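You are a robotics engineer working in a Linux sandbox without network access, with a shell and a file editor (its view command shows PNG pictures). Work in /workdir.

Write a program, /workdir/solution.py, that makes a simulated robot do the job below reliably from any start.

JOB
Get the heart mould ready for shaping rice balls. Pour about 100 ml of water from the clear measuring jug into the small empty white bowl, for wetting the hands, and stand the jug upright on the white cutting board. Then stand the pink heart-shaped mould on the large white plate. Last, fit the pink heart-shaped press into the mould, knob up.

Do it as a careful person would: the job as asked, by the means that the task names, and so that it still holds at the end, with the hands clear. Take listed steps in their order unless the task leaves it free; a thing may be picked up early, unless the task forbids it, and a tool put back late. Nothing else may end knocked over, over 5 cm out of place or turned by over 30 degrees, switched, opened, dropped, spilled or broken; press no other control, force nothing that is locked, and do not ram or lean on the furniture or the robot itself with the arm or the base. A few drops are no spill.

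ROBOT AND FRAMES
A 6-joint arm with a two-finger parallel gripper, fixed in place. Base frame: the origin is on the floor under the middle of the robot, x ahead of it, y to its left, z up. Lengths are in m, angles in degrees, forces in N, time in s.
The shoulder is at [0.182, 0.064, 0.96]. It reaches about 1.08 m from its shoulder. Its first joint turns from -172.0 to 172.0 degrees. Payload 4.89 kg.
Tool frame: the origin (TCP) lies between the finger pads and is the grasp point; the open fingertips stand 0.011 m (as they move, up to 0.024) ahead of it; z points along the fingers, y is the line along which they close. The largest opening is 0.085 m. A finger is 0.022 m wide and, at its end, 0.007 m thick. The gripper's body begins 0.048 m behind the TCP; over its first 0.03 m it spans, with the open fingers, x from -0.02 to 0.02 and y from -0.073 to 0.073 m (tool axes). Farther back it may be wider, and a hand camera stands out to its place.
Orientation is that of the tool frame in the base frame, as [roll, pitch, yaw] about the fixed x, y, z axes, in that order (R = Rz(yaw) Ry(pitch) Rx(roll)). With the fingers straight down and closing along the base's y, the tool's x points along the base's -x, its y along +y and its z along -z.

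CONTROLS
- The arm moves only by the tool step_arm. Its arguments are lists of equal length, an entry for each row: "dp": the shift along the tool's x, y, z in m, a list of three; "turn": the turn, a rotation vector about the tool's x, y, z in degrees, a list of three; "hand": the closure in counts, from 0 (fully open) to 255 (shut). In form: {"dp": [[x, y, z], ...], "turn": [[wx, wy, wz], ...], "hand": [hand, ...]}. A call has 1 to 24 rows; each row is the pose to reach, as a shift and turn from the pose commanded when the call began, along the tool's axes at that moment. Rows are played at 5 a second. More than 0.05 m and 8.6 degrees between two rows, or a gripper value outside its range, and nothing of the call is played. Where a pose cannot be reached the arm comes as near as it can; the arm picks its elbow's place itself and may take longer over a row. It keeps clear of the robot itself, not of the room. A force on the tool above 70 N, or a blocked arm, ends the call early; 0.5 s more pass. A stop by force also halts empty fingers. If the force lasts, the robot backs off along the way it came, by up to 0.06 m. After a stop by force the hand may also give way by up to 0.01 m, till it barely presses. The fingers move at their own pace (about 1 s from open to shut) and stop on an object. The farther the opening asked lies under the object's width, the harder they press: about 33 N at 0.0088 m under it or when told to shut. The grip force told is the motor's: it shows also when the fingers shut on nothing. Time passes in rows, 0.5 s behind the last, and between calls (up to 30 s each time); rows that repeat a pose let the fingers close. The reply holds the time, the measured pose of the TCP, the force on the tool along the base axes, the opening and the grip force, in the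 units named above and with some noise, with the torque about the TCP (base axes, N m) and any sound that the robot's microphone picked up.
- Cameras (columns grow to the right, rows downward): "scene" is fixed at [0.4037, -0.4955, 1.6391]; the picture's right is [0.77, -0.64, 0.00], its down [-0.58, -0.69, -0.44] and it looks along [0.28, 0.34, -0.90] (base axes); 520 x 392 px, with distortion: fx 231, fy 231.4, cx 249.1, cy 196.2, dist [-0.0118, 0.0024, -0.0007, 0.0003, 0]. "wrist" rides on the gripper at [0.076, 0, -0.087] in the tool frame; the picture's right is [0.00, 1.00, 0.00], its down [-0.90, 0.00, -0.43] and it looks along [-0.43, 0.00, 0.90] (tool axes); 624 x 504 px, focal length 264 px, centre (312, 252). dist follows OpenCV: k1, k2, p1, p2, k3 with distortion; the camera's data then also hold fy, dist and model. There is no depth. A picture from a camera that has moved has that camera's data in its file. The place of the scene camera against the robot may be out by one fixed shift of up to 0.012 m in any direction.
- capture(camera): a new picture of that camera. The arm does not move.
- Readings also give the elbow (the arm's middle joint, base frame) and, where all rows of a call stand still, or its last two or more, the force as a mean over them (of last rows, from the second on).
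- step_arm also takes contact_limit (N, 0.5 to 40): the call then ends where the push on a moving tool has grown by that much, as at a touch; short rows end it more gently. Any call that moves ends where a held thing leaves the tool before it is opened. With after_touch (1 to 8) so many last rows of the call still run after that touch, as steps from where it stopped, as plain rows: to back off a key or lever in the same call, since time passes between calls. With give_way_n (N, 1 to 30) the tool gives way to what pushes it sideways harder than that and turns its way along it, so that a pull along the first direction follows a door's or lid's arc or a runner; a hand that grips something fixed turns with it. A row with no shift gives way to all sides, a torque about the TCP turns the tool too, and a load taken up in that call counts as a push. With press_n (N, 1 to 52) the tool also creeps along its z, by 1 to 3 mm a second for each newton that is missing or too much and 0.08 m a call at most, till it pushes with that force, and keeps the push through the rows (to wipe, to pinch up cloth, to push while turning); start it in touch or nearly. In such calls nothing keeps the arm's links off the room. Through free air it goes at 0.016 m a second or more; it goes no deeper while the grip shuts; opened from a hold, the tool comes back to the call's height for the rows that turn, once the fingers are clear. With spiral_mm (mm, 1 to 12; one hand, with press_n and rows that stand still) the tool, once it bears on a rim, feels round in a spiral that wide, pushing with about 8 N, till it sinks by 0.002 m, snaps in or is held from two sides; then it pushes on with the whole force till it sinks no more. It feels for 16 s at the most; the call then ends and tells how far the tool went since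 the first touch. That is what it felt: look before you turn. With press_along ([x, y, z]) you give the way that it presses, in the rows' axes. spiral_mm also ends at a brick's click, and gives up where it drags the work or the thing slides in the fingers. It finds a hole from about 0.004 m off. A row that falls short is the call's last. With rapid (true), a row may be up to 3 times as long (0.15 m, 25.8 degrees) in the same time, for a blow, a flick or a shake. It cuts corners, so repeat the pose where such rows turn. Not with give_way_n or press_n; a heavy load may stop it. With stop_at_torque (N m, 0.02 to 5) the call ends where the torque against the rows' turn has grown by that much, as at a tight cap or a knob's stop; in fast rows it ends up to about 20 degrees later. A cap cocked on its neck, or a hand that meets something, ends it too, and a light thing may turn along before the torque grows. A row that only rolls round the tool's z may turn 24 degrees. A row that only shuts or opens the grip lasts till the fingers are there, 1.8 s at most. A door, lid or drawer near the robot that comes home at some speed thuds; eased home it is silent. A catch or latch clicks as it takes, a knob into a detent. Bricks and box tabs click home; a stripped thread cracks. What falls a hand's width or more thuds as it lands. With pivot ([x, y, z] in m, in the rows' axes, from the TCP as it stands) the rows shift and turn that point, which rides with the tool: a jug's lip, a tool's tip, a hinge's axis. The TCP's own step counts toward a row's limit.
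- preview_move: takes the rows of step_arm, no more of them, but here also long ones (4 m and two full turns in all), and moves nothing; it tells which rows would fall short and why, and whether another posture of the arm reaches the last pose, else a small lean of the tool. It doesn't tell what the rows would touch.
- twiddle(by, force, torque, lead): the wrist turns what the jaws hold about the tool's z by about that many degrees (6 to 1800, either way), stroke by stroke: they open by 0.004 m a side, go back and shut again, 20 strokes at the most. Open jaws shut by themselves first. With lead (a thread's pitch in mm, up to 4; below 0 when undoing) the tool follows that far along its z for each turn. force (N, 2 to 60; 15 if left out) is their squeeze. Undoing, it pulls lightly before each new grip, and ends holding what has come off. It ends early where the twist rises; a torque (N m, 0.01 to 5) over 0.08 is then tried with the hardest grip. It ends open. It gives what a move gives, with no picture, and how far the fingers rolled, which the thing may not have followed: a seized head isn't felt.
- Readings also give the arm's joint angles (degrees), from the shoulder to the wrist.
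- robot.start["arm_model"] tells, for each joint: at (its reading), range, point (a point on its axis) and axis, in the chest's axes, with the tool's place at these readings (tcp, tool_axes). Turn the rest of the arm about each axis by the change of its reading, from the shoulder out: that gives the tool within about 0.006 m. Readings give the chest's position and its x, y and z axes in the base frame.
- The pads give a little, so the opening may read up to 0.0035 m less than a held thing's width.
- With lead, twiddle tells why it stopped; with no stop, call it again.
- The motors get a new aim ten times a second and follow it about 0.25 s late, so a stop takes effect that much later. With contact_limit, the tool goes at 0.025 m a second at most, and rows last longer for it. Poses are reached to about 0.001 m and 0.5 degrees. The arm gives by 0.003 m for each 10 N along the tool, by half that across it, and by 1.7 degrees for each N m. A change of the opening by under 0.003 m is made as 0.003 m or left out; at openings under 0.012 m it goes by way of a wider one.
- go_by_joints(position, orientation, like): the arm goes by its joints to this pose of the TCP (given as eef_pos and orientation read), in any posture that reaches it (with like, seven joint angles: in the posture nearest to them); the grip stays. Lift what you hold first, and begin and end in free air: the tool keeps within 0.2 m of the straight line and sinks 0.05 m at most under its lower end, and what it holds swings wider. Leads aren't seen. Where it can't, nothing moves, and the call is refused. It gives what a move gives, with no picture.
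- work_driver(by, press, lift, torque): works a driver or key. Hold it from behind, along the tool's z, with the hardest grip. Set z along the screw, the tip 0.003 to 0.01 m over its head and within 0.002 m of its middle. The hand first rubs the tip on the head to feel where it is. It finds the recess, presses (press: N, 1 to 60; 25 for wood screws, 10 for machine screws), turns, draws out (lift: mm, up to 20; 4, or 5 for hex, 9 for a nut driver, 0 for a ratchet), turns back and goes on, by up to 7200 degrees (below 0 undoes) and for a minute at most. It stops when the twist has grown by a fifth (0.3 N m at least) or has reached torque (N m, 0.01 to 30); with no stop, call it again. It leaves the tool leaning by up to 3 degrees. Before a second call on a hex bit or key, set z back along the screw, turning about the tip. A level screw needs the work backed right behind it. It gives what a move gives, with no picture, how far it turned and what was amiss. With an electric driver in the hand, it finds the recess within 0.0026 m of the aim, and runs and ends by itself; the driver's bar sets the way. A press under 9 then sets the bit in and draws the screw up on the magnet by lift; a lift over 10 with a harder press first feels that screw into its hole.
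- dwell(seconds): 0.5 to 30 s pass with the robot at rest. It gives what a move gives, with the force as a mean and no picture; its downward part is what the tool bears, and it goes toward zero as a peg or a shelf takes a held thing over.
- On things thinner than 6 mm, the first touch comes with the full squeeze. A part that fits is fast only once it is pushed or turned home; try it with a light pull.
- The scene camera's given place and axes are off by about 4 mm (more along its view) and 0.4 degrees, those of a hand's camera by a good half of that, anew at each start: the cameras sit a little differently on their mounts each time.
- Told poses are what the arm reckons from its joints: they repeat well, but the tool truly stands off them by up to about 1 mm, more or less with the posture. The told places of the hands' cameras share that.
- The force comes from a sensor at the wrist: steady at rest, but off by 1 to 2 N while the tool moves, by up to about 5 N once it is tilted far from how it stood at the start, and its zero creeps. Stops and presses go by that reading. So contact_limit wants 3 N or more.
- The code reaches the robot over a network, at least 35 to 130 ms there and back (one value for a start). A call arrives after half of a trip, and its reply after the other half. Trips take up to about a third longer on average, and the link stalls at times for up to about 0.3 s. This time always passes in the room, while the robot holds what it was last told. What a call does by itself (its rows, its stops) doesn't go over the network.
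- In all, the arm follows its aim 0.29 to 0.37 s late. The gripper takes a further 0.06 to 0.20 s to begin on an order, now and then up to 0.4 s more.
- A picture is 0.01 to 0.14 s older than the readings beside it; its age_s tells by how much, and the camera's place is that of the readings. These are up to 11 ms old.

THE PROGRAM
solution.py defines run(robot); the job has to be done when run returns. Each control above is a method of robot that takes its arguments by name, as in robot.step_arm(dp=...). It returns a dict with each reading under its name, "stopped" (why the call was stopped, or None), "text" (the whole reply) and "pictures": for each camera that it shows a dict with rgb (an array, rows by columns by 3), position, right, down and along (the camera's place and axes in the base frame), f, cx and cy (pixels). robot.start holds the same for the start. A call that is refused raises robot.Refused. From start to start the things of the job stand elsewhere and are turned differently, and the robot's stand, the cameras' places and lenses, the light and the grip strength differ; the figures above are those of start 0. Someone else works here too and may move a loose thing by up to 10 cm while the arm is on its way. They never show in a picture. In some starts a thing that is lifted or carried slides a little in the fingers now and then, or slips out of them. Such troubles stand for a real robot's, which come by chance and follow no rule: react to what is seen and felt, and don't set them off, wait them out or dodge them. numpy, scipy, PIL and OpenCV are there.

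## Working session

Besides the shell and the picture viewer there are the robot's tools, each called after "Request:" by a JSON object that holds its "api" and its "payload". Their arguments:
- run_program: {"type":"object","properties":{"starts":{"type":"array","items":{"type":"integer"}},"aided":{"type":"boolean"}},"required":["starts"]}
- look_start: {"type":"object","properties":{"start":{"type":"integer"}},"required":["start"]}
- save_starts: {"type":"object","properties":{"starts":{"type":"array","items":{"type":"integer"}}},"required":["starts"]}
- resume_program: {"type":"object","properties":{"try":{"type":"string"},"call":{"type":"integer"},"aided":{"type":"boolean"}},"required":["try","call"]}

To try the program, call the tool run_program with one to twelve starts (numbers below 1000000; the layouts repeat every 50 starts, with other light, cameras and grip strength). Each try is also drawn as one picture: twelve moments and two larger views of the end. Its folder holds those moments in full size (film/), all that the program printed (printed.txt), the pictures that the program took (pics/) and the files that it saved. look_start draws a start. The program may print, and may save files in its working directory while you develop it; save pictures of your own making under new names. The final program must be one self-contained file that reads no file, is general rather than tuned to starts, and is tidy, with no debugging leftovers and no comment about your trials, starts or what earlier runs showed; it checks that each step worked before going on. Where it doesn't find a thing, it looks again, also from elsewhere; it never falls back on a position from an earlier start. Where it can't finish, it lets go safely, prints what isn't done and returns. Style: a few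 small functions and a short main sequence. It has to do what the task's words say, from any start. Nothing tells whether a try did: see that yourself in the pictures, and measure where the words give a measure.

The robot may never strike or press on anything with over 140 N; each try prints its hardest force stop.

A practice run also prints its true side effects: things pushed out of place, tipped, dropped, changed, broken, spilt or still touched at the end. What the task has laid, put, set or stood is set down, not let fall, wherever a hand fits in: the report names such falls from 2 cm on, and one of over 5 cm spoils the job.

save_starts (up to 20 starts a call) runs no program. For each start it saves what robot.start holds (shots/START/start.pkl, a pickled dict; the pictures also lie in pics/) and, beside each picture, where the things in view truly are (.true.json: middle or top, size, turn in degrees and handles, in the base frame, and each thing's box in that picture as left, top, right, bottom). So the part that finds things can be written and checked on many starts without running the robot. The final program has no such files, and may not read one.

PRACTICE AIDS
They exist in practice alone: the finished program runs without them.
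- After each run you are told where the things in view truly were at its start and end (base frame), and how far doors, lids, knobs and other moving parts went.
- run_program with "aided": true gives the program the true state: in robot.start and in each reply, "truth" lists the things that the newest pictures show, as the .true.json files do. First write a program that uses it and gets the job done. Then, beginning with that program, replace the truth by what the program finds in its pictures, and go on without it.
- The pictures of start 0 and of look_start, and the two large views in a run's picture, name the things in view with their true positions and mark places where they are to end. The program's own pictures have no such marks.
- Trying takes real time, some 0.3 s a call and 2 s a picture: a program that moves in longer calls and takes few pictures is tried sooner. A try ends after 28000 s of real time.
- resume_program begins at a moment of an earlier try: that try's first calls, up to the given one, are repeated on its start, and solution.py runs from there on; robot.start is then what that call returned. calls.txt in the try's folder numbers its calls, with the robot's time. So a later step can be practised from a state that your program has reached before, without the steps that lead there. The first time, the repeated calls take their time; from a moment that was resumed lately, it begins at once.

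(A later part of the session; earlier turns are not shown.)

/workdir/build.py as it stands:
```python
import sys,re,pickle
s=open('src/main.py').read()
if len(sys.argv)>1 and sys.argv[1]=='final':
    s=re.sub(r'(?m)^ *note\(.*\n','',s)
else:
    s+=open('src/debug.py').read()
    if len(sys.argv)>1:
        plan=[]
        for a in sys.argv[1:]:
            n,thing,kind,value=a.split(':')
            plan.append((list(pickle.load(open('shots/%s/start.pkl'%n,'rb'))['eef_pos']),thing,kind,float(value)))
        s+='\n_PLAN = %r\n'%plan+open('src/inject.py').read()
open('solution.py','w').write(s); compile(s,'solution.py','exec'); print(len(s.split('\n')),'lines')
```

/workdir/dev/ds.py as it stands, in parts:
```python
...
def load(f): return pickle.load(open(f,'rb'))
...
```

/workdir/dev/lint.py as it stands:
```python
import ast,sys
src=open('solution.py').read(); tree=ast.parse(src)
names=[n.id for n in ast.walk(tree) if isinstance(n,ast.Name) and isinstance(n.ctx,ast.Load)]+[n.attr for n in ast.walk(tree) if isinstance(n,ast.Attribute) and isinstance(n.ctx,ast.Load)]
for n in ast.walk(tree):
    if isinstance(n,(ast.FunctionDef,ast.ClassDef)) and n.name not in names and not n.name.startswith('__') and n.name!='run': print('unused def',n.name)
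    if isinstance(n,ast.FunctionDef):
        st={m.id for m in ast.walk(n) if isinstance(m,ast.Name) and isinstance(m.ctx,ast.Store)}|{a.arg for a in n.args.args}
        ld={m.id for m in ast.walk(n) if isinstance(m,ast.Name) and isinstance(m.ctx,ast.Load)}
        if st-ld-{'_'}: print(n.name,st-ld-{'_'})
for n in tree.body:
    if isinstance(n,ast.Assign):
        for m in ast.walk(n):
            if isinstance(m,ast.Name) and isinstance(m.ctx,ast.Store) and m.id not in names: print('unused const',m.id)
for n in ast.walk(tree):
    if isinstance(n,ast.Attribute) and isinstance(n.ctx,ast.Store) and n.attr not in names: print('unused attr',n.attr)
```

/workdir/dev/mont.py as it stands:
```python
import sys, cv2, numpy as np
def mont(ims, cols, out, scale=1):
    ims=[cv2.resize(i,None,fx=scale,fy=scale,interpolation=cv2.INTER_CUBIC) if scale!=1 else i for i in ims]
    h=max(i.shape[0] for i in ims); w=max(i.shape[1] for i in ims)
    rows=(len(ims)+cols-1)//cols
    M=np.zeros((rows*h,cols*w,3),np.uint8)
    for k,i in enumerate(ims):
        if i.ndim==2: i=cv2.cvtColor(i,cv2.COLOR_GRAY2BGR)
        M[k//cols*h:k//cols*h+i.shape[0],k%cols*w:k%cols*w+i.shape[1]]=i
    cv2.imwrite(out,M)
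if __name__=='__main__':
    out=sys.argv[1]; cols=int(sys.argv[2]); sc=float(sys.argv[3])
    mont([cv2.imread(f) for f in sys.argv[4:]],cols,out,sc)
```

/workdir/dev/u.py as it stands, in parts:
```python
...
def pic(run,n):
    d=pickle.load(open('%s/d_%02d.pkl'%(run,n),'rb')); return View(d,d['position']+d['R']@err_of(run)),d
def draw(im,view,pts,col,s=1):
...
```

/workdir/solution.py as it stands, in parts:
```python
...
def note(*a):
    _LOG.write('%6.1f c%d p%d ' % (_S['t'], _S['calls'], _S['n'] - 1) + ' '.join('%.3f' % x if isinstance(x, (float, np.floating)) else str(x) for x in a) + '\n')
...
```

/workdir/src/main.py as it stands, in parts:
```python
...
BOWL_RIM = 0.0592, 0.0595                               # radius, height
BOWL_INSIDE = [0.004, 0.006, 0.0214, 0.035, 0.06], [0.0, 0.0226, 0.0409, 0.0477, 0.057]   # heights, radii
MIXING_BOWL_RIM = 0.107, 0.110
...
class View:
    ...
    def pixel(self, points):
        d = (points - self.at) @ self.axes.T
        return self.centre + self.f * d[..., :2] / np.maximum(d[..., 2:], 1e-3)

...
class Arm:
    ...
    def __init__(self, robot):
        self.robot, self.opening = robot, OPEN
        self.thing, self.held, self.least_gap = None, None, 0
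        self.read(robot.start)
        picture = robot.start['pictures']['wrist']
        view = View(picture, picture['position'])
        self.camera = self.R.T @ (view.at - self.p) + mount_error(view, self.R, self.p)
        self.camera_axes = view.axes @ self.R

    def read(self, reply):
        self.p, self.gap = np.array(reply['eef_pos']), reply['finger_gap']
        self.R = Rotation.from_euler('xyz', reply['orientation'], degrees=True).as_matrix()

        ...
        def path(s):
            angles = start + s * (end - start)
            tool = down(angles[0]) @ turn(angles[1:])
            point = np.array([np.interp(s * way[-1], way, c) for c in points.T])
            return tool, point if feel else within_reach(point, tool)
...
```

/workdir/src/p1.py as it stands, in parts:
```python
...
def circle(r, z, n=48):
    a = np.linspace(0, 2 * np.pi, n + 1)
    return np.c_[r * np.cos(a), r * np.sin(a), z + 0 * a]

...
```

Request:
{"api": "run_program", "payload": {"starts": [98,148,198,102,116,69,49,60]}}

```text
start 98: the program ran to its end; ended at 233 s after 133 calls; force stops 0; side effects: none; picture: runs/038_start98/film.png
truly, at the start (base frame, m): measuring jug middle [0.574, -0.357, 0.972], turned -112.0 degrees; small rice bowl middle [0.58, -0.047, 0.93], turned 142.0 degrees; board top [0.865, 0.03, 0.911], turned -89.0 degrees; heart rice mould middle [0.52, 0.267, 0.918], turned 43.0 degrees; serving plate top [0.847, -0.423, 0.907], turned -6.0 degrees; heart rice press middle [0.647, 0.312, 0.928], turned 7.0 degrees; heart mould top [0.519, 0.268, 0.9], turned 43.0 degrees
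truly, at the end (base frame, m): measuring jug middle [0.871, 0.017, 0.983], turned -60.0 degrees; heart rice mould middle [0.84, -0.41, 0.924], turned 19.0 degrees; serving plate top [0.847, -0.423, 0.907], turned -6.0 degrees; heart rice press middle [0.841, -0.411, 0.935], turned 18.0 degrees; heart mould top [0.84, -0.41, 0.906], turned 19.0 degrees; serving plate middle [0.847, -0.423, 0.91], turned -6.0 degrees; lunch box lid middle [1.097, -0.365, 0.967], turned to -0.0 degrees (shut 0.0, open 105.0); right unit drawer middle [0.677, -0.25, 0.78], slid to 0.0 (shut 0.0, open 0.475); lunch box middle [1.1, -0.365, 0.921], turned -86.0 degrees
truly, parts that move: right unit drawer slides from 0 (shut) to 475 (open) mm: 0 at the start, 0 to 0 on the way, 0 at the end; right middle cupboard door turns from 0 (shut) to 108 (open) degrees: 0 at the start, 0 to 0 on the way, 0 at the end; lunch box catch turns from 0 (shut) to 100 (open) degrees: 0 at the start, 0 to 0 on the way, 0 at the end; lunch box lid turns from 0 (shut) to 105 (open) degrees: -0 at the start, -0 to -0 on the way, -0 at the end
pour_water: the jug has slid too far in the fingers
Done, with about 109 ml in the bowl.

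start 148: the program ran to its end; ended at 300 s after 165 calls; force stops 0; side effects: none; picture: runs/038_start148/film.png
truly, at the start (base frame, m): measuring jug middle [0.574, -0.357, 0.972], turned -112.0 degrees; small rice bowl middle [0.58, -0.047, 0.93], turned 142.0 degrees; board top [0.865, 0.03, 0.911], turned -88.0 degrees; heart rice mould middle [0.52, 0.267, 0.918], turned 43.0 degrees; serving plate top [0.847, -0.423, 0.907], turned -6.0 degrees; heart rice press middle [0.647, 0.312, 0.928], turned 7.0 degrees; heart mould top [0.519, 0.268, 0.9], turned 43.0 degrees
truly, at the end (base frame, m): measuring jug middle [0.872, 0.016, 0.983], turned -60.0 degrees; small rice bowl middle [0.58, -0.045, 0.93], turned 145.0 degrees; board top [0.865, 0.03, 0.911], turned -89.0 degrees; heart rice mould middle [0.838, -0.415, 0.925], turned 18.0 degrees; serving plate top [0.847, -0.423, 0.907], turned -6.0 degrees; heart rice press middle [0.838, -0.416, 0.935], turned 19.0 degrees; heart mould top [0.837, -0.414, 0.907], turned 18.0 degrees; serving plate middle [0.847, -0.423, 0.91], turned -6.0 degrees; lunch box catch middle [1.023, -0.37, 0.944], turned to 0.0 degrees (shut 0.0, open 100.0); dip dish middle [0.98, -0.245, 0.913], turned -90.0 degrees; lunch box lid middle [1.097, -0.365, 0.967], turned to -0.0 degrees (shut 0.0, open 105.0); right unit drawer middle [0.677, -0.25, 0.78], slid to 0.0 (shut 0.0, open 0.475); lunch box middle [1.1, -0.365, 0.921], turned -86.0 degrees
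truly, parts that move: right unit drawer slides from 0 (shut) to 475 (open) mm: 0 at the start, 0 to 0 on the way, 0 at the end; right middle cupboard door turns from 0 (shut) to 108 (open) degrees: 0 at the start, 0 to 0 on the way, 0 at the end; lunch box catch turns from 0 (shut) to 100 (open) degrees: 0 at the start, 0 to 0 on the way, 0 at the end; lunch box lid turns from 0 (shut) to 105 (open) degrees: -0 at the start, -0 to -0 on the way, -0 at the end
pour_water: the jug has slid too far in the fingers
fit_press: what was held slipped
Done, with about 101 ml in the bowl.

start 198: the program ran to its end; ended at 194 s after 106 calls; force stops 0; side effects: none; picture: runs/038_start198/film.png
truly, at the start (base frame, m): measuring jug middle [0.574, -0.357, 0.972], turned -112.0 degrees; small rice bowl middle [0.58, -0.047, 0.93], turned 142.0 degrees; board top [0.865, 0.03, 0.911], turned -89.0 degrees; heart rice mould middle [0.52, 0.267, 0.918], turned 43.0 degrees; serving plate top [0.847, -0.423, 0.907], turned -6.0 degrees; heart rice press middle [0.647, 0.312, 0.928], turned 7.0 degrees; heart mould top [0.519, 0.268, 0.9], turned 43.0 degrees
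truly, at the end (base frame, m): measuring jug middle [0.874, 0.016, 0.983], turned -60.0 degrees; small rice bowl middle [0.58, -0.047, 0.93], turned 142.0 degrees; board top [0.865, 0.03, 0.911], turned -89.0 degrees; heart rice mould middle [0.837, -0.412, 0.925], turned 19.0 degrees; serving plate top [0.847, -0.423, 0.907], turned -6.0 degrees; heart rice press middle [0.837, -0.413, 0.935], turned 19.0 degrees; heart mould top [0.837, -0.412, 0.907], turned 19.0 degrees; serving plate middle [0.847, -0.423, 0.91], turned -6.0 degrees; lunch box lid middle [1.097, -0.365, 0.967], turned to -0.0 degrees (shut 0.0, open 105.0); right unit drawer middle [0.677, -0.25, 0.78], slid to 0.0 (shut 0.0, open 0.475); lunch box middle [1.1, -0.365, 0.921], turned -86.0 degrees
truly, parts that move: right unit drawer slides from 0 (shut) to 475 (open) mm: 0 at the start, 0 to 0 on the way, 0 at the end; lunch box catch turns from 0 (shut) to 100 (open) degrees: 0 at the start, 0 to 0 on the way, 0 at the end; right middle cupboard door turns from 0 (shut) to 108 (open) degrees: 0 at the start, 0 to 0 on the way, 0 at the end; lunch box lid turns from 0 (shut) to 105 (open) degrees: -0 at the start, -0 to -0 on the way, -0 at the end
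Done, with about 104 ml in the bowl.

start 102: the program ran to its end; ended at 210 s after 119 calls; force stops 0; side effects: none; picture: runs/038_start102/film.png
truly, at the start (base frame, m): measuring jug middle [0.512, -0.317, 0.972], turned -100.0 degrees; small rice bowl middle [0.483, -0.138, 0.93], turned -96.0 degrees; board top [0.765, 0.03, 0.911], turned -89.0 degrees; heart rice mould middle [0.429, 0.108, 0.918], turned 154.0 degrees; serving plate top [0.727, -0.388, 0.906], turned 177.0 degrees; heart rice press middle [0.394, 0.223, 0.928], turned 91.0 degrees; heart mould top [0.429, 0.107, 0.9], turned 154.0 degrees
truly, at the end (base frame, m): measuring jug middle [0.771, 0.013, 0.983], turned -61.0 degrees; small rice bowl middle [0.483, -0.138, 0.93], turned -96.0 degrees; heart rice mould middle [0.726, -0.388, 0.924], turned 103.0 degrees; serving plate top [0.727, -0.388, 0.906], turned 177.0 degrees; heart rice press middle [0.726, -0.387, 0.934], turned 103.0 degrees; heart mould top [0.725, -0.388, 0.906], turned 103.0 degrees; serving plate middle [0.727, -0.388, 0.91], turned 177.0 degrees; lunch box lid middle [0.997, -0.365, 0.967], turned to -0.0 degrees (shut 0.0, open 105.0); lunch box middle [1.0, -0.365, 0.921], turned -86.0 degrees; right unit drawer middle [0.577, -0.25, 0.78], slid to 0.0 (shut 0.0, open 0.475)
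truly, parts that move: right unit drawer slides from 0 (shut) to 475 (open) mm: 0 at the start, 0 to 0 on the way, 0 at the end; lunch box catch turns from 0 (shut) to 100 (open) degrees: 0 at the start, 0 to 0 on the way, 0 at the end; right middle cupboard door turns from 0 (shut) to 108 (open) degrees: 0 at the start, 0 to 0 on the way, 0 at the end; lunch box lid turns from 0 (shut) to 105 (open) degrees: -0 at the start, -0 to -0 on the way, -0 at the end
fit_press: it has moved, or something is in the way
Done, with about 94 ml in the bowl.

start 116: the program ran to its end; ended at 177 s after 97 calls; force stops 0; side effects: none; picture: runs/038_start116/film.png
truly, at the start (base frame, m): measuring jug middle [0.469, -0.237, 0.972], turned 73.0 degrees; small rice bowl middle [0.545, 0.055, 0.93], turned -107.0 degrees; board top [0.815, 0.13, 0.911], turned -89.0 degrees; heart rice mould middle [0.482, 0.23, 0.918], turned 5.0 degrees; serving plate top [0.743, -0.225, 0.906], turned 165.0 degrees; heart rice press middle [0.432, 0.455, 0.928], turned -98.0 degrees; heart mould top [0.482, 0.231, 0.9], turned 5.0 degrees
truly, at the end (base frame, m): measuring jug middle [0.821, 0.117, 0.983], turned -60.0 degrees; small rice bowl middle [0.545, 0.055, 0.93], turned -107.0 degrees; heart rice mould middle [0.744, -0.228, 0.924], turned -65.0 degrees; serving plate top [0.743, -0.225, 0.906], turned 165.0 degrees; heart rice press middle [0.743, -0.228, 0.934], turned -66.0 degrees; heart mould top [0.745, -0.227, 0.906], turned -65.0 degrees; serving plate middle [0.743, -0.225, 0.91], turned 165.0 degrees; lunch box catch middle [0.973, -0.271, 0.944], turned to 0.0 degrees (shut 0.0, open 100.0); dip dish middle [0.93, -0.145,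 0.913], turned -90.0 degrees; lunch box lid middle [1.047, -0.265, 0.967], turned to -0.0 degrees (shut 0.0, open 105.0); lunch box middle [1.05, -0.265, 0.921], turned -86.0 degrees; nori strip middle [1.048, -0.085, 0.905], its own corners [[1.0, -0.069, 0.904], [1.0, -0.102, 0.904], [1.095, -0.102, 0.904], [1.095, -0.069, 0.904]], 100% lying open; nori strip middle [1.05, -0.035, 0.905], its own corners [[1.004, -0.015, 0.904], [1.001, -0.047, 0.904], [1.096, -0.056, 0.904], [1.099, -0.023, 0.904]], 100% lying open; nori tray middle [1.05, -0.035, 0.906], turned -93.0 degrees; right unit drawer middle [0.627, -0.15, 0.78], slid to 0.0 (shut 0.0, open 0.475); nori strip middle [1.052, 0.015, 0.905], its own corners [[1.005, 0.032, 0.904], [1.004, -0.001, 0.904], [1.099, -0.003, 0.904], [1.1, 0.03, 0.904]], 100% lying open
truly, parts that move: right unit drawer slides from 0 (shut) to 475 (open) mm: 0 at the start, 0 to 0 on the way, 0 at the end; right middle cupboard door turns from 0 (shut) to 108 (open) degrees: 0 at the start, 0 to 0 on the way, 0 at the end; lunch box catch turns from 0 (shut) to 100 (open) degrees: 0 at the start, 0 to 0 on the way, 0 at the end; lunch box lid turns from 0 (shut) to 105 (open) degrees: -0 at the start, -0 to -0 on the way, -0 at the end
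Done, with about 100 ml in the bowl.

start 69: the program ran to its end; ended at 298 s after 166 calls; force stops 0; side effects: none; picture: runs/038_start69/film.png
truly, at the start (base frame, m): measuring jug middle [0.534, -0.294, 0.972], turned 48.0 degrees; small rice bowl middle [0.562, 0.053, 0.93], turned 59.0 degrees; board top [0.865, 0.13, 0.911], turned -89.0 degrees; heart rice mould middle [0.484, 0.306, 0.918], turned 146.0 degrees; serving plate top [0.811, -0.288, 0.906], turned -103.0 degrees; heart rice press middle [0.577, 0.468, 0.928], turned 17.0 degrees; heart mould top [0.483, 0.305, 0.9], turned 146.0 degrees
truly, at the end (base frame, m): measuring jug middle [0.872, 0.116, 0.983], turned -61.0 degrees; heart rice mould middle [0.813, -0.286, 0.924], turned 112.0 degrees; serving plate top [0.811, -0.288, 0.906], turned -103.0 degrees; heart rice press middle [0.813, -0.287, 0.934], turned 112.0 degrees; heart mould top [0.813, -0.287, 0.906], turned 112.0 degrees; serving plate middle [0.811, -0.288, 0.91], turned -103.0 degrees; lunch box lid middle [1.097, -0.265, 0.967], turned to -0.0 degrees (shut 0.0, open 105.0); lunch box middle [1.1, -0.265, 0.921], turned -86.0 degrees; right unit drawer middle [0.677, -0.15, 0.78], slid to 0.0 (shut 0.0, open 0.475)
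truly, parts that move: right unit drawer slides from 0 (shut) to 475 (open) mm: 0 at the start, 0 to 0 on the way, 0 at the end; lunch box catch turns from 0 (shut) to 100 (open) degrees: 0 at the start, 0 to 0 on the way, 0 at the end; right middle cupboard door turns from 0 (shut) to 108 (open) degrees: 0 at the start, 0 to 0 on the way, 0 at the end; lunch box lid turns from 0 (shut) to 105 (open) degrees: -0 at the start, -0 to -0 on the way, -0 at the end
pour_water: the jug has slid too far in the fingers
fit_press: it has moved, or something is in the way
fit_press: what was held slipped
Done, with about 97 ml in the bowl.

start 49: the program ran to its end; ended at 190 s after 111 calls; force stops 0; side effects: none; picture: runs/038_start49/film.png
truly, at the start (base frame, m): measuring jug middle [0.502, -0.162, 0.972], turned 39.0 degrees; small rice bowl middle [0.469, 0.04, 0.93], turned 94.0 degrees; board top [0.815, 0.13, 0.911], turned -88.0 degrees; heart rice mould middle [0.488, 0.35, 0.918], turned -134.0 degrees; serving plate top [0.727, -0.199, 0.906], turned 2.0 degrees; heart rice press middle [0.613, 0.347, 0.928], turned 55.0 degrees; heart mould top [0.489, 0.349, 0.9], turned -134.0 degrees
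truly, at the end (base frame, m): measuring jug middle [0.824, 0.115, 0.983], turned -60.0 degrees; small rice bowl middle [0.469, 0.04, 0.93], turned 94.0 degrees; board top [0.815, 0.13, 0.911], turned -89.0 degrees; heart rice mould middle [0.727, -0.199, 0.924], turned -150.0 degrees; serving plate top [0.727, -0.199, 0.906], turned 2.0 degrees; heart rice press middle [0.726, -0.198, 0.934], turned -150.0 degrees; heart mould top [0.727, -0.2, 0.906], turned -150.0 degrees; serving plate middle [0.727, -0.199, 0.91], turned 2.0 degrees; lunch box catch middle [0.973, -0.27, 0.944], turned to 0.0 degrees (shut 0.0, open 100.0); dip dish middle [0.93, -0.145, 0.913], turned -90.0 degrees; lunch box lid middle [1.047, -0.265, 0.967], turned to -0.0 degrees (shut 0.0, open 105.0); lunch box middle [1.05, -0.265, 0.921], turned -86.0 degrees; nori strip middle [1.048, -0.085, 0.905], its own corners [[1.0, -0.069, 0.904], [1.0, -0.101, 0.904], [1.095, -0.101, 0.904], [1.095, -0.069, 0.904]], 100% lying open; nori strip middle [1.05, -0.035, 0.905], its own corners [[1.004, -0.014, 0.904], [1.001, -0.047, 0.904], [1.096, -0.056, 0.904], [1.099, -0.023, 0.904]], 100% lying open; nori tray middle [1.05, -0.035, 0.906], turned -93.0 degrees; right unit drawer middle [0.627, -0.15, 0.78], slid to 0.0 (shut 0.0, open 0.475)
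truly, parts that move: right unit drawer slides from 0 (shut) to 475 (open) mm: 0 at the start, 0 to 0 on the way, 0 at the end; lunch box catch turns from 0 (shut) to 100 (open) degrees: 0 at the start, 0 to 0 on the way, 0 at the end; right middle cupboard door turns from 0 (shut) to 108 (open) degrees: 0 at the start, 0 to 0 on the way, 0 at the end; lunch box lid turns from 0 (shut) to 105 (open) degrees: -0 at the start, -0 to -0 on the way, -0 at the end
Done, with about 98 ml in the bowl.

start 60: the program ran to its end; ended at 193 s after 99 calls; force stops 0; side effects: none; picture: runs/038_start60/film.png
truly, at the start (base frame, m): measuring jug middle [0.472, -0.324, 0.972], turned 45.0 degrees; small rice bowl middle [0.478, 0.065, 0.93], turned -174.0 degrees; board top [0.765, 0.13, 0.911], turned -88.0 degrees; heart rice mould middle [0.406, 0.416, 0.918], turned 53.0 degrees; serving plate top [0.719, -0.326, 0.907], turned -91.0 degrees; heart rice press middle [0.53, 0.336, 0.928], turned -69.0 degrees; heart mould top [0.405, 0.416, 0.9], turned 53.0 degrees
truly, at the end (base frame, m): measuring jug middle [0.772, 0.118, 0.983], turned -60.0 degrees; small rice bowl middle [0.478, 0.065, 0.93], turned -174.0 degrees; board top [0.765, 0.13, 0.911], turned -88.0 degrees; heart rice mould middle [0.721, -0.321, 0.925], turned 22.0 degrees; serving plate top [0.719, -0.326, 0.907], turned -91.0 degrees; heart rice press middle [0.721, -0.322, 0.935], turned 21.0 degrees; heart mould top [0.721, -0.321, 0.907], turned 22.0 degrees; serving plate middle [0.719, -0.326, 0.911], turned -91.0 degrees; lunch box catch middle [0.923, -0.27, 0.944], turned to 0.0 degrees (shut 0.0, open 100.0); lunch box lid middle [0.997, -0.265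, 0.967], turned to -0.0 degrees (shut 0.0, open 105.0); lunch box middle [1.0, -0.265, 0.921], turned -86.0 degrees; dip dish middle [0.88, -0.145, 0.913], turned -90.0 degrees; nori strip middle [0.998, -0.085, 0.905], its own corners [[0.95, -0.069, 0.904], [0.95, -0.101, 0.904], [1.045, -0.101, 0.904], [1.045, -0.069, 0.904]], 100% lying open; nori strip middle [1.0, -0.035, 0.905], its own corners [[0.954, -0.014, 0.904], [0.951, -0.047, 0.904], [1.046, -0.056, 0.904], [1.049, -0.023, 0.904]], 100% lying open; nori tray middle [1.0, -0.035, 0.906], turned -93.0 degrees; right unit drawer middle [0.577, -0.15, 0.78], slid to 0.0 (shut 0.0, open 0.475)
truly, parts that move: right unit drawer slides from 0 (shut) to 475 (open) mm: 0 at the start, 0 to 0 on the way, 0 at the end; lunch box catch turns from 0 (shut) to 100 (open) degrees: 0 at the start, 0 to 0 on the way, 0 at the end; right middle cupboard door turns from 0 (shut) to 108 (open) degrees: 0 at the start, 0 to 0 on the way, 0 at the end; lunch box lid turns from 0 (shut) to 105 (open) degrees: -0 at the start, -0 to -0 on the way, -0 at the end
Done, with about 100 ml in the bowl.
```

```bash
cd /workdir && export OMP_NUM_THREADS=1 && for n in 98 148 198 102 116 69 49 60; do echo == $n; grep "POURED\|bowl water\| board \|PRINT" runs/038_start$n/log.txt | cut -c1-110 | awk '{$2="";print}'; grep "jug held" runs/038_start$n/log.txt | sed 's/.*\[//; s/\]//' | awk '{printf "%.0f(%.2f) ",$6,$7} END{print ""}'; done
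```

```text
== 98
8.7  p2 board [ 0.8588 0.0334 92.4984] 0.988
33.1  p6 POURED 0 tilt 0 water 220.335
53.3  p12 bowl water [ 0.5789 -0.0446 0.0174] 0.801
53.3  p12 POURED 32.517 tilt 65.108 water 210.852
53.3  p12 PRINT pour_water: the jug has slid too far in the fingers
91.7  p18 bowl water [ 0.5793 -0.0446 0.0174] 0.814
91.7  p18 POURED 32.606 tilt 65.108 water 210.897
112.0  p24 bowl water [ 0.5791 -0.0446 0.0313] 0.755
112.0  p24 POURED 109.286 tilt 71.135 water 214.540
116.9  p25 board [ 0.8631 0.0303 91.7272] 0.797
232.8  p41 PRINT Done, with about 109 ml in the bowl.
24(0.28) 25(0.49) 24(0.47) 24(0.46) 29(0.27) 2(0.42) 2(0.58) 2(0.56) 2(0.56) 2(0.43) 
== 148
8.3  p2 board [ 0.8633 0.0282 91.2942] 0.996
33.7  p6 POURED 0 tilt 0 water 174.214
33.7  p6 PRINT pour_water: the jug has slid too far in the fingers
71.9  p10 POURED 0 tilt 0 water 174.214
92.4  p16 bowl water [ 0.5791 -0.0444 0.0211] 0.845
92.4  p16 POURED 49.469 tilt 69.011 water 181.683
113.2  p22 bowl water [ 0.5786 -0.0443 0.03 ] 0.686
113.2  p22 POURED 100.962 tilt 73.998 water 181.164
118.2  p23 board [ 0.863 0.0285 91.4029] 0.835
192.8  p35 PRINT fit_press: what was held slipped
300.1  p48 PRINT Done, with about 101 ml in the bowl.
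28(0.25) -0(0.44) 0(0.59) 0(0.56) -0(0.57) 0(0.45) 3(0.56) 3(0.52) 3(0.53) 3(0.42) 
== 198
7.2  p2 board [ 0.8646 0.0317 92.966 ] 0.988
33.6  p6 POURED 0 tilt 0 water 193.847
54.3  p12 bowl water [ 0.5795 -0.0478 0.0214] 0.837
54.3  p12 POURED 51.109 tilt 67.278 water 202.956
75.8  p18 bowl water [ 0.5792 -0.0475 0.0305] 0.673
75.8  p18 POURED 104.050 tilt 71.879 water 203.982
80.9  p19 board [ 0.867 0.0294 91.8757] 0.844
194.0  p34 PRINT Done, with about 104 ml in the bowl.
0(0.43) 0(0.58) 1(0.55) 0(0.55) 0(0.44) 0(0.58) 0(0.55) 0(0.55) 4(0.41) 
== 102
7.7  p2 board [ 0.764 0.0321 91.9161] 1.000
34.3  p6 POURED 0 tilt 0 water 228.044
54.9  p12 bowl water [ 0.4847 -0.1378 0.0208] 0.893
54.9  p12 POURED 48.108 tilt 64.483 water 234.152
76.4  p18 bowl water [ 0.4842 -0.1374 0.0288] 0.723
76.4  p18 POURED 93.852 tilt 69.016 water 230.078
82.1  p19 board [ 0.7647 0.0307 91.4875] 0.847
148.7  p28 PRINT fit_press: it has moved, or something is in the way
209.9  p35 PRINT Done, with about 94 ml in the bowl.
-0(0.42) 0(0.62) 1(0.59) 0(0.60) 0(0.42) 2(0.65) 2(0.58) 2(0.58) 2(0.45) 
== 116
7.4  p2 board [ 0.8146 0.1283 92.8005] 0.998
44.0  p6 POURED 0 tilt 0 water 207.655
64.1  p12 bowl water [0.5443 0.0542 0.0202] 0.916
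64.1  p12 POURED 45.273 tilt 66.136 water 210.928
84.8  p18 bowl water [0.5439 0.0547 0.0298] 0.815
84.8  p18 POURED 100.037 tilt 71.132 water 209.946
89.4  p19 board [ 0.814 0.1294 91.5064] 0.857
176.6  p31 PRINT Done, with about 100 ml in the bowl.
7(0.51) 10(0.61) 10(0.63) 10(0.63) 17(0.44) 16(0.62) 17(0.57) 17(0.57) 17(0.42) 
== 69
7.2  p2 board [ 0.8624 0.1284 91.7129] 0.998
42.3  p6 POURED 0 tilt 0 water 210.733
42.3  p6 PRINT pour_water: the jug has slid too far in the fingers
82.3  p10 POURED 0 tilt 0 water 210.733
102.1  p18 bowl water [0.5639 0.0525 0.0234] 0.097
102.1  p18 POURED 0 tilt 65.887 water 168.733
122.6  p24 bowl water [0.5623 0.0516 0.0204] 0.896
122.6  p24 POURED 45.921 tilt 69.494 water 172.654
143.6  p30 bowl water [0.5621 0.0523 0.0294] 0.725
143.6  p30 POURED 97.347 tilt 74.966 water 170.327
148.1  p31 board [ 0.8646 0.1291 91.5045] 0.866
209.0  p42 PRINT fit_press: it has moved, or something is in the way
242.7  p47 PRINT fit_press: what was held slipped
297.6  p54 PRINT Done, with about 97 ml in the bowl.
31(0.30) -0(0.47) 1(0.67) 1(0.66) 1(0.66) 0(0.48) 0(0.66) 1(0.64) 1(0.64) 4(0.49) 4(0.68) 4(0.63) 4(0.62) 4(0.48) 
== 49
7.3  p2 board [ 0.8192 0.1252 90.6882] 0.982
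39.6  p6 POURED 0 tilt 0 water 271.210
58.5  p12 bowl water [0.4694 0.0375 0.0228] 0.123
58.5  p12 POURED 0 tilt 61.192 water 229.210
77.9  p18 bowl water [0.4691 0.0391 0.0177] 0.872
77.9  p18 POURED 33.889 tilt 64.388 water 221.099
97.8  p24 bowl water [0.4686 0.0389 0.0295] 0.757
97.8  p24 POURED 97.748 tilt 70.178 water 218.973
102.3  p25 board [ 0.8161 0.1295 91.1808] 0.834
190.0  p37 PRINT Done, with about 98 ml in the bowl.
5(0.37) 9(0.56) 9(0.55) 9(0.55) 9(0.35) 12(0.55) 12(0.52) 12(0.52) 19(0.27) 19(0.49) 19(0.42) 19(0.42) 20(0.27) 
== 60
8.4  p2 board [ 0.7635 0.1332 91.3806] 1.000
45.6  p6 POURED 0 tilt 0 water 218.212
66.8  p12 bowl water [0.4788 0.0652 0.0164] 0.834
66.8  p12 POURED 28.324 tilt 65.280 water 204.536
88.6  p18 bowl water [0.4787 0.0651 0.0298] 0.748
88.6  p18 POURED 99.564 tilt 71.731 water 203.318
93.5  p19 board [ 0.7644 0.1313 91.3147] 0.862
192.7  p31 PRINT Done, with about 100 ml in the bowl.
0(0.43) 6(0.59) 6(0.57) 6(0.56) 6(0.41) 6(0.58) 6(0.53) 6(0.53) 5(0.41) 
```

```bash
cd /workdir && export OMP_NUM_THREADS=1 && cat dev/u.py && python - <<'E'
import sys,re,pickle,cv2,numpy as np
sys.path.insert(0,'dev')
from u import *
src=open('src/main.py').read(); ns={'note':lambda *a:None}; exec(src,ns)
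ims=[]
for n in (98,148,198,102,116,69,49,60):
    r='runs/038_start%d'%n
    L=open(r+'/log.txt').read().split('\n')
    m=np.array([float(x) for x in re.findall(r'-?\d+\.\d*',L[0].split('mount')[1])])
    l=[x for x in L if 'bowl water' in x][-1]; k=int(l.split()[2][1:])
    w=[float(x) for x in re.findall(r'-?\d+\.\d*',l.split('water')[1])]
    d=pickle.load(open(r+'/d_%02d.pkl'%k,'rb'))
    v=ns['View'](d,np.array(d['position'])+d['R']@m)
    ring=np.array([w[0],w[1],0.9+w[2]])+np.interp(w[2],*ns['BOWL_INSIDE'])*ns['RING']
    px=v.pixel(ring); c=px.mean(0).round().astype(int); x0=c[0]-100; y0=max(0,c[1]-100)
    im=cv2.resize(cv2.cvtColor(d['rgb'],cv2.COLOR_RGB2BGR)[y0:y0+200,x0:x0+200],None,fx=2,fy=2,interpolation=cv2.INTER_CUBIC)
    for p in px[::4]: cv2.circle(im,tuple(((p-[x0,y0]+0.5)*2).astype(int)),1,(0,0,255),-1)
    cv2.putText(im,str(n),(5,390),0,0.7,(0,0,0),2); ims.append(im)
cv2.imwrite('view/bowls38.png',np.vstack([np.hstack(ims[:4]),np.hstack(ims[4:])]))
E
```

```text
import sys,time,glob,pickle,os; sys.path[:0]=['/workdir/src','/workdir/dev']
import numpy as np, cv2
import main as M
from main import *
from mont import mont
LOGS=[]
def note(*a): LOGS.append(a)
M.note=note
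np.set_printoptions(precision=4,suppress=True,linewidth=200)
def err_of(run):
    l=open(run+'/log.txt').readline(); return np.array([float(x) for x in l[l.index('[')+1:l.index(']')].split()])
def pic(run,n):
    d=pickle.load(open('%s/d_%02d.pkl'%(run,n),'rb')); return View(d,d['position']+d['R']@err_of(run)),d
def draw(im,view,pts,col,s=1):
    for q in view.pixel(np.asarray(pts).reshape(-1,3)): cv2.circle(im,(int((q[0]+.5)*s),int((q[1]+.5)*s)),1,col,-1)
```

View /workdir/view/bowls38.png

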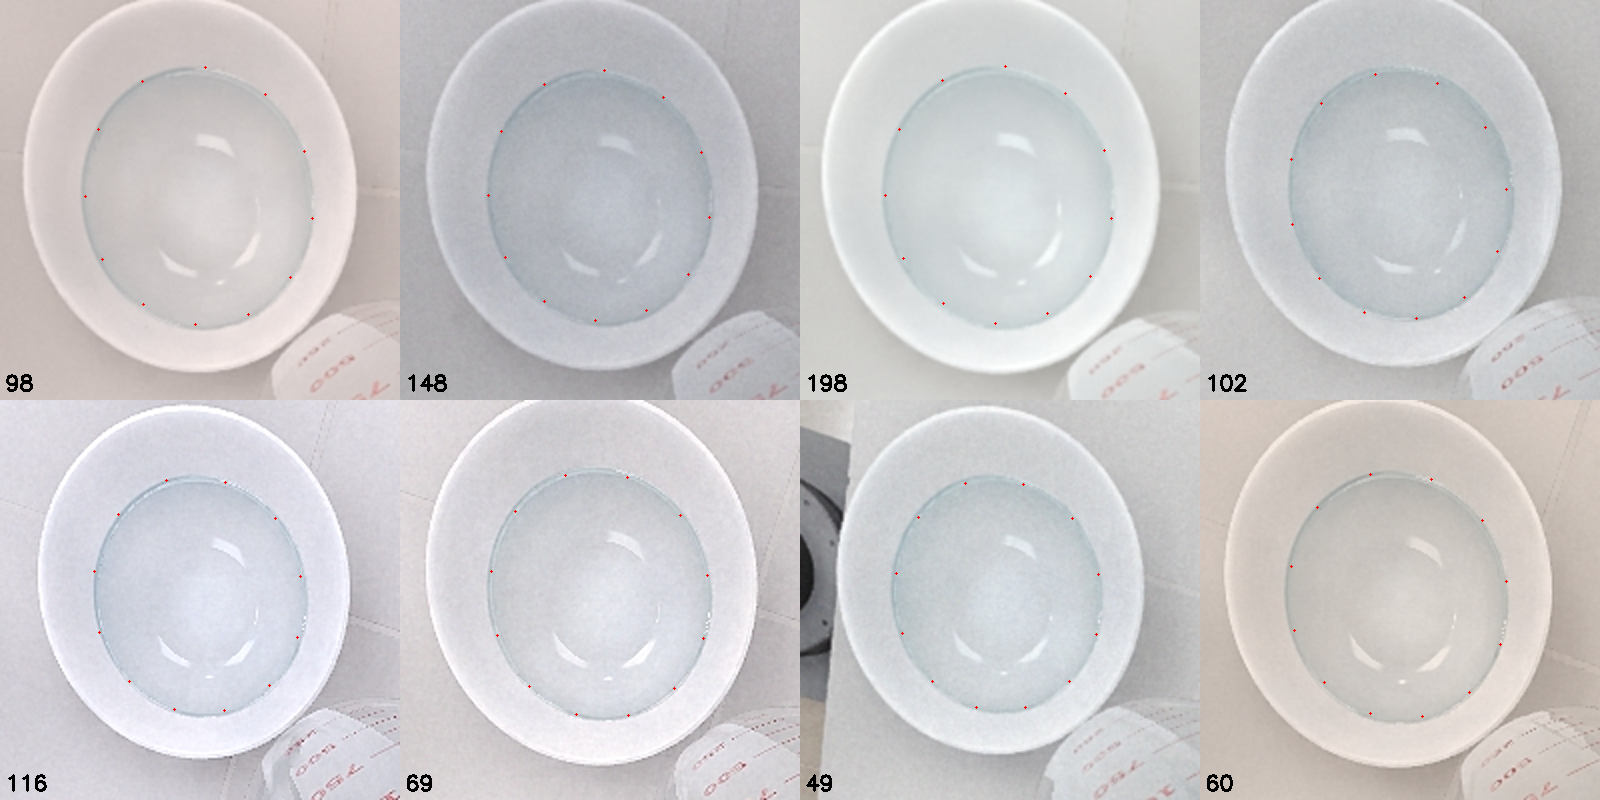

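```bash
cd /workdir && python build.py final && python dev/lint.py; awk 'length>120' solution.py | wc -l; grep -c "note(\|pickle\|open(" solution.py; cp solution.py /tmp/solution_039.py
```

```text
1026 lines
0
0
```

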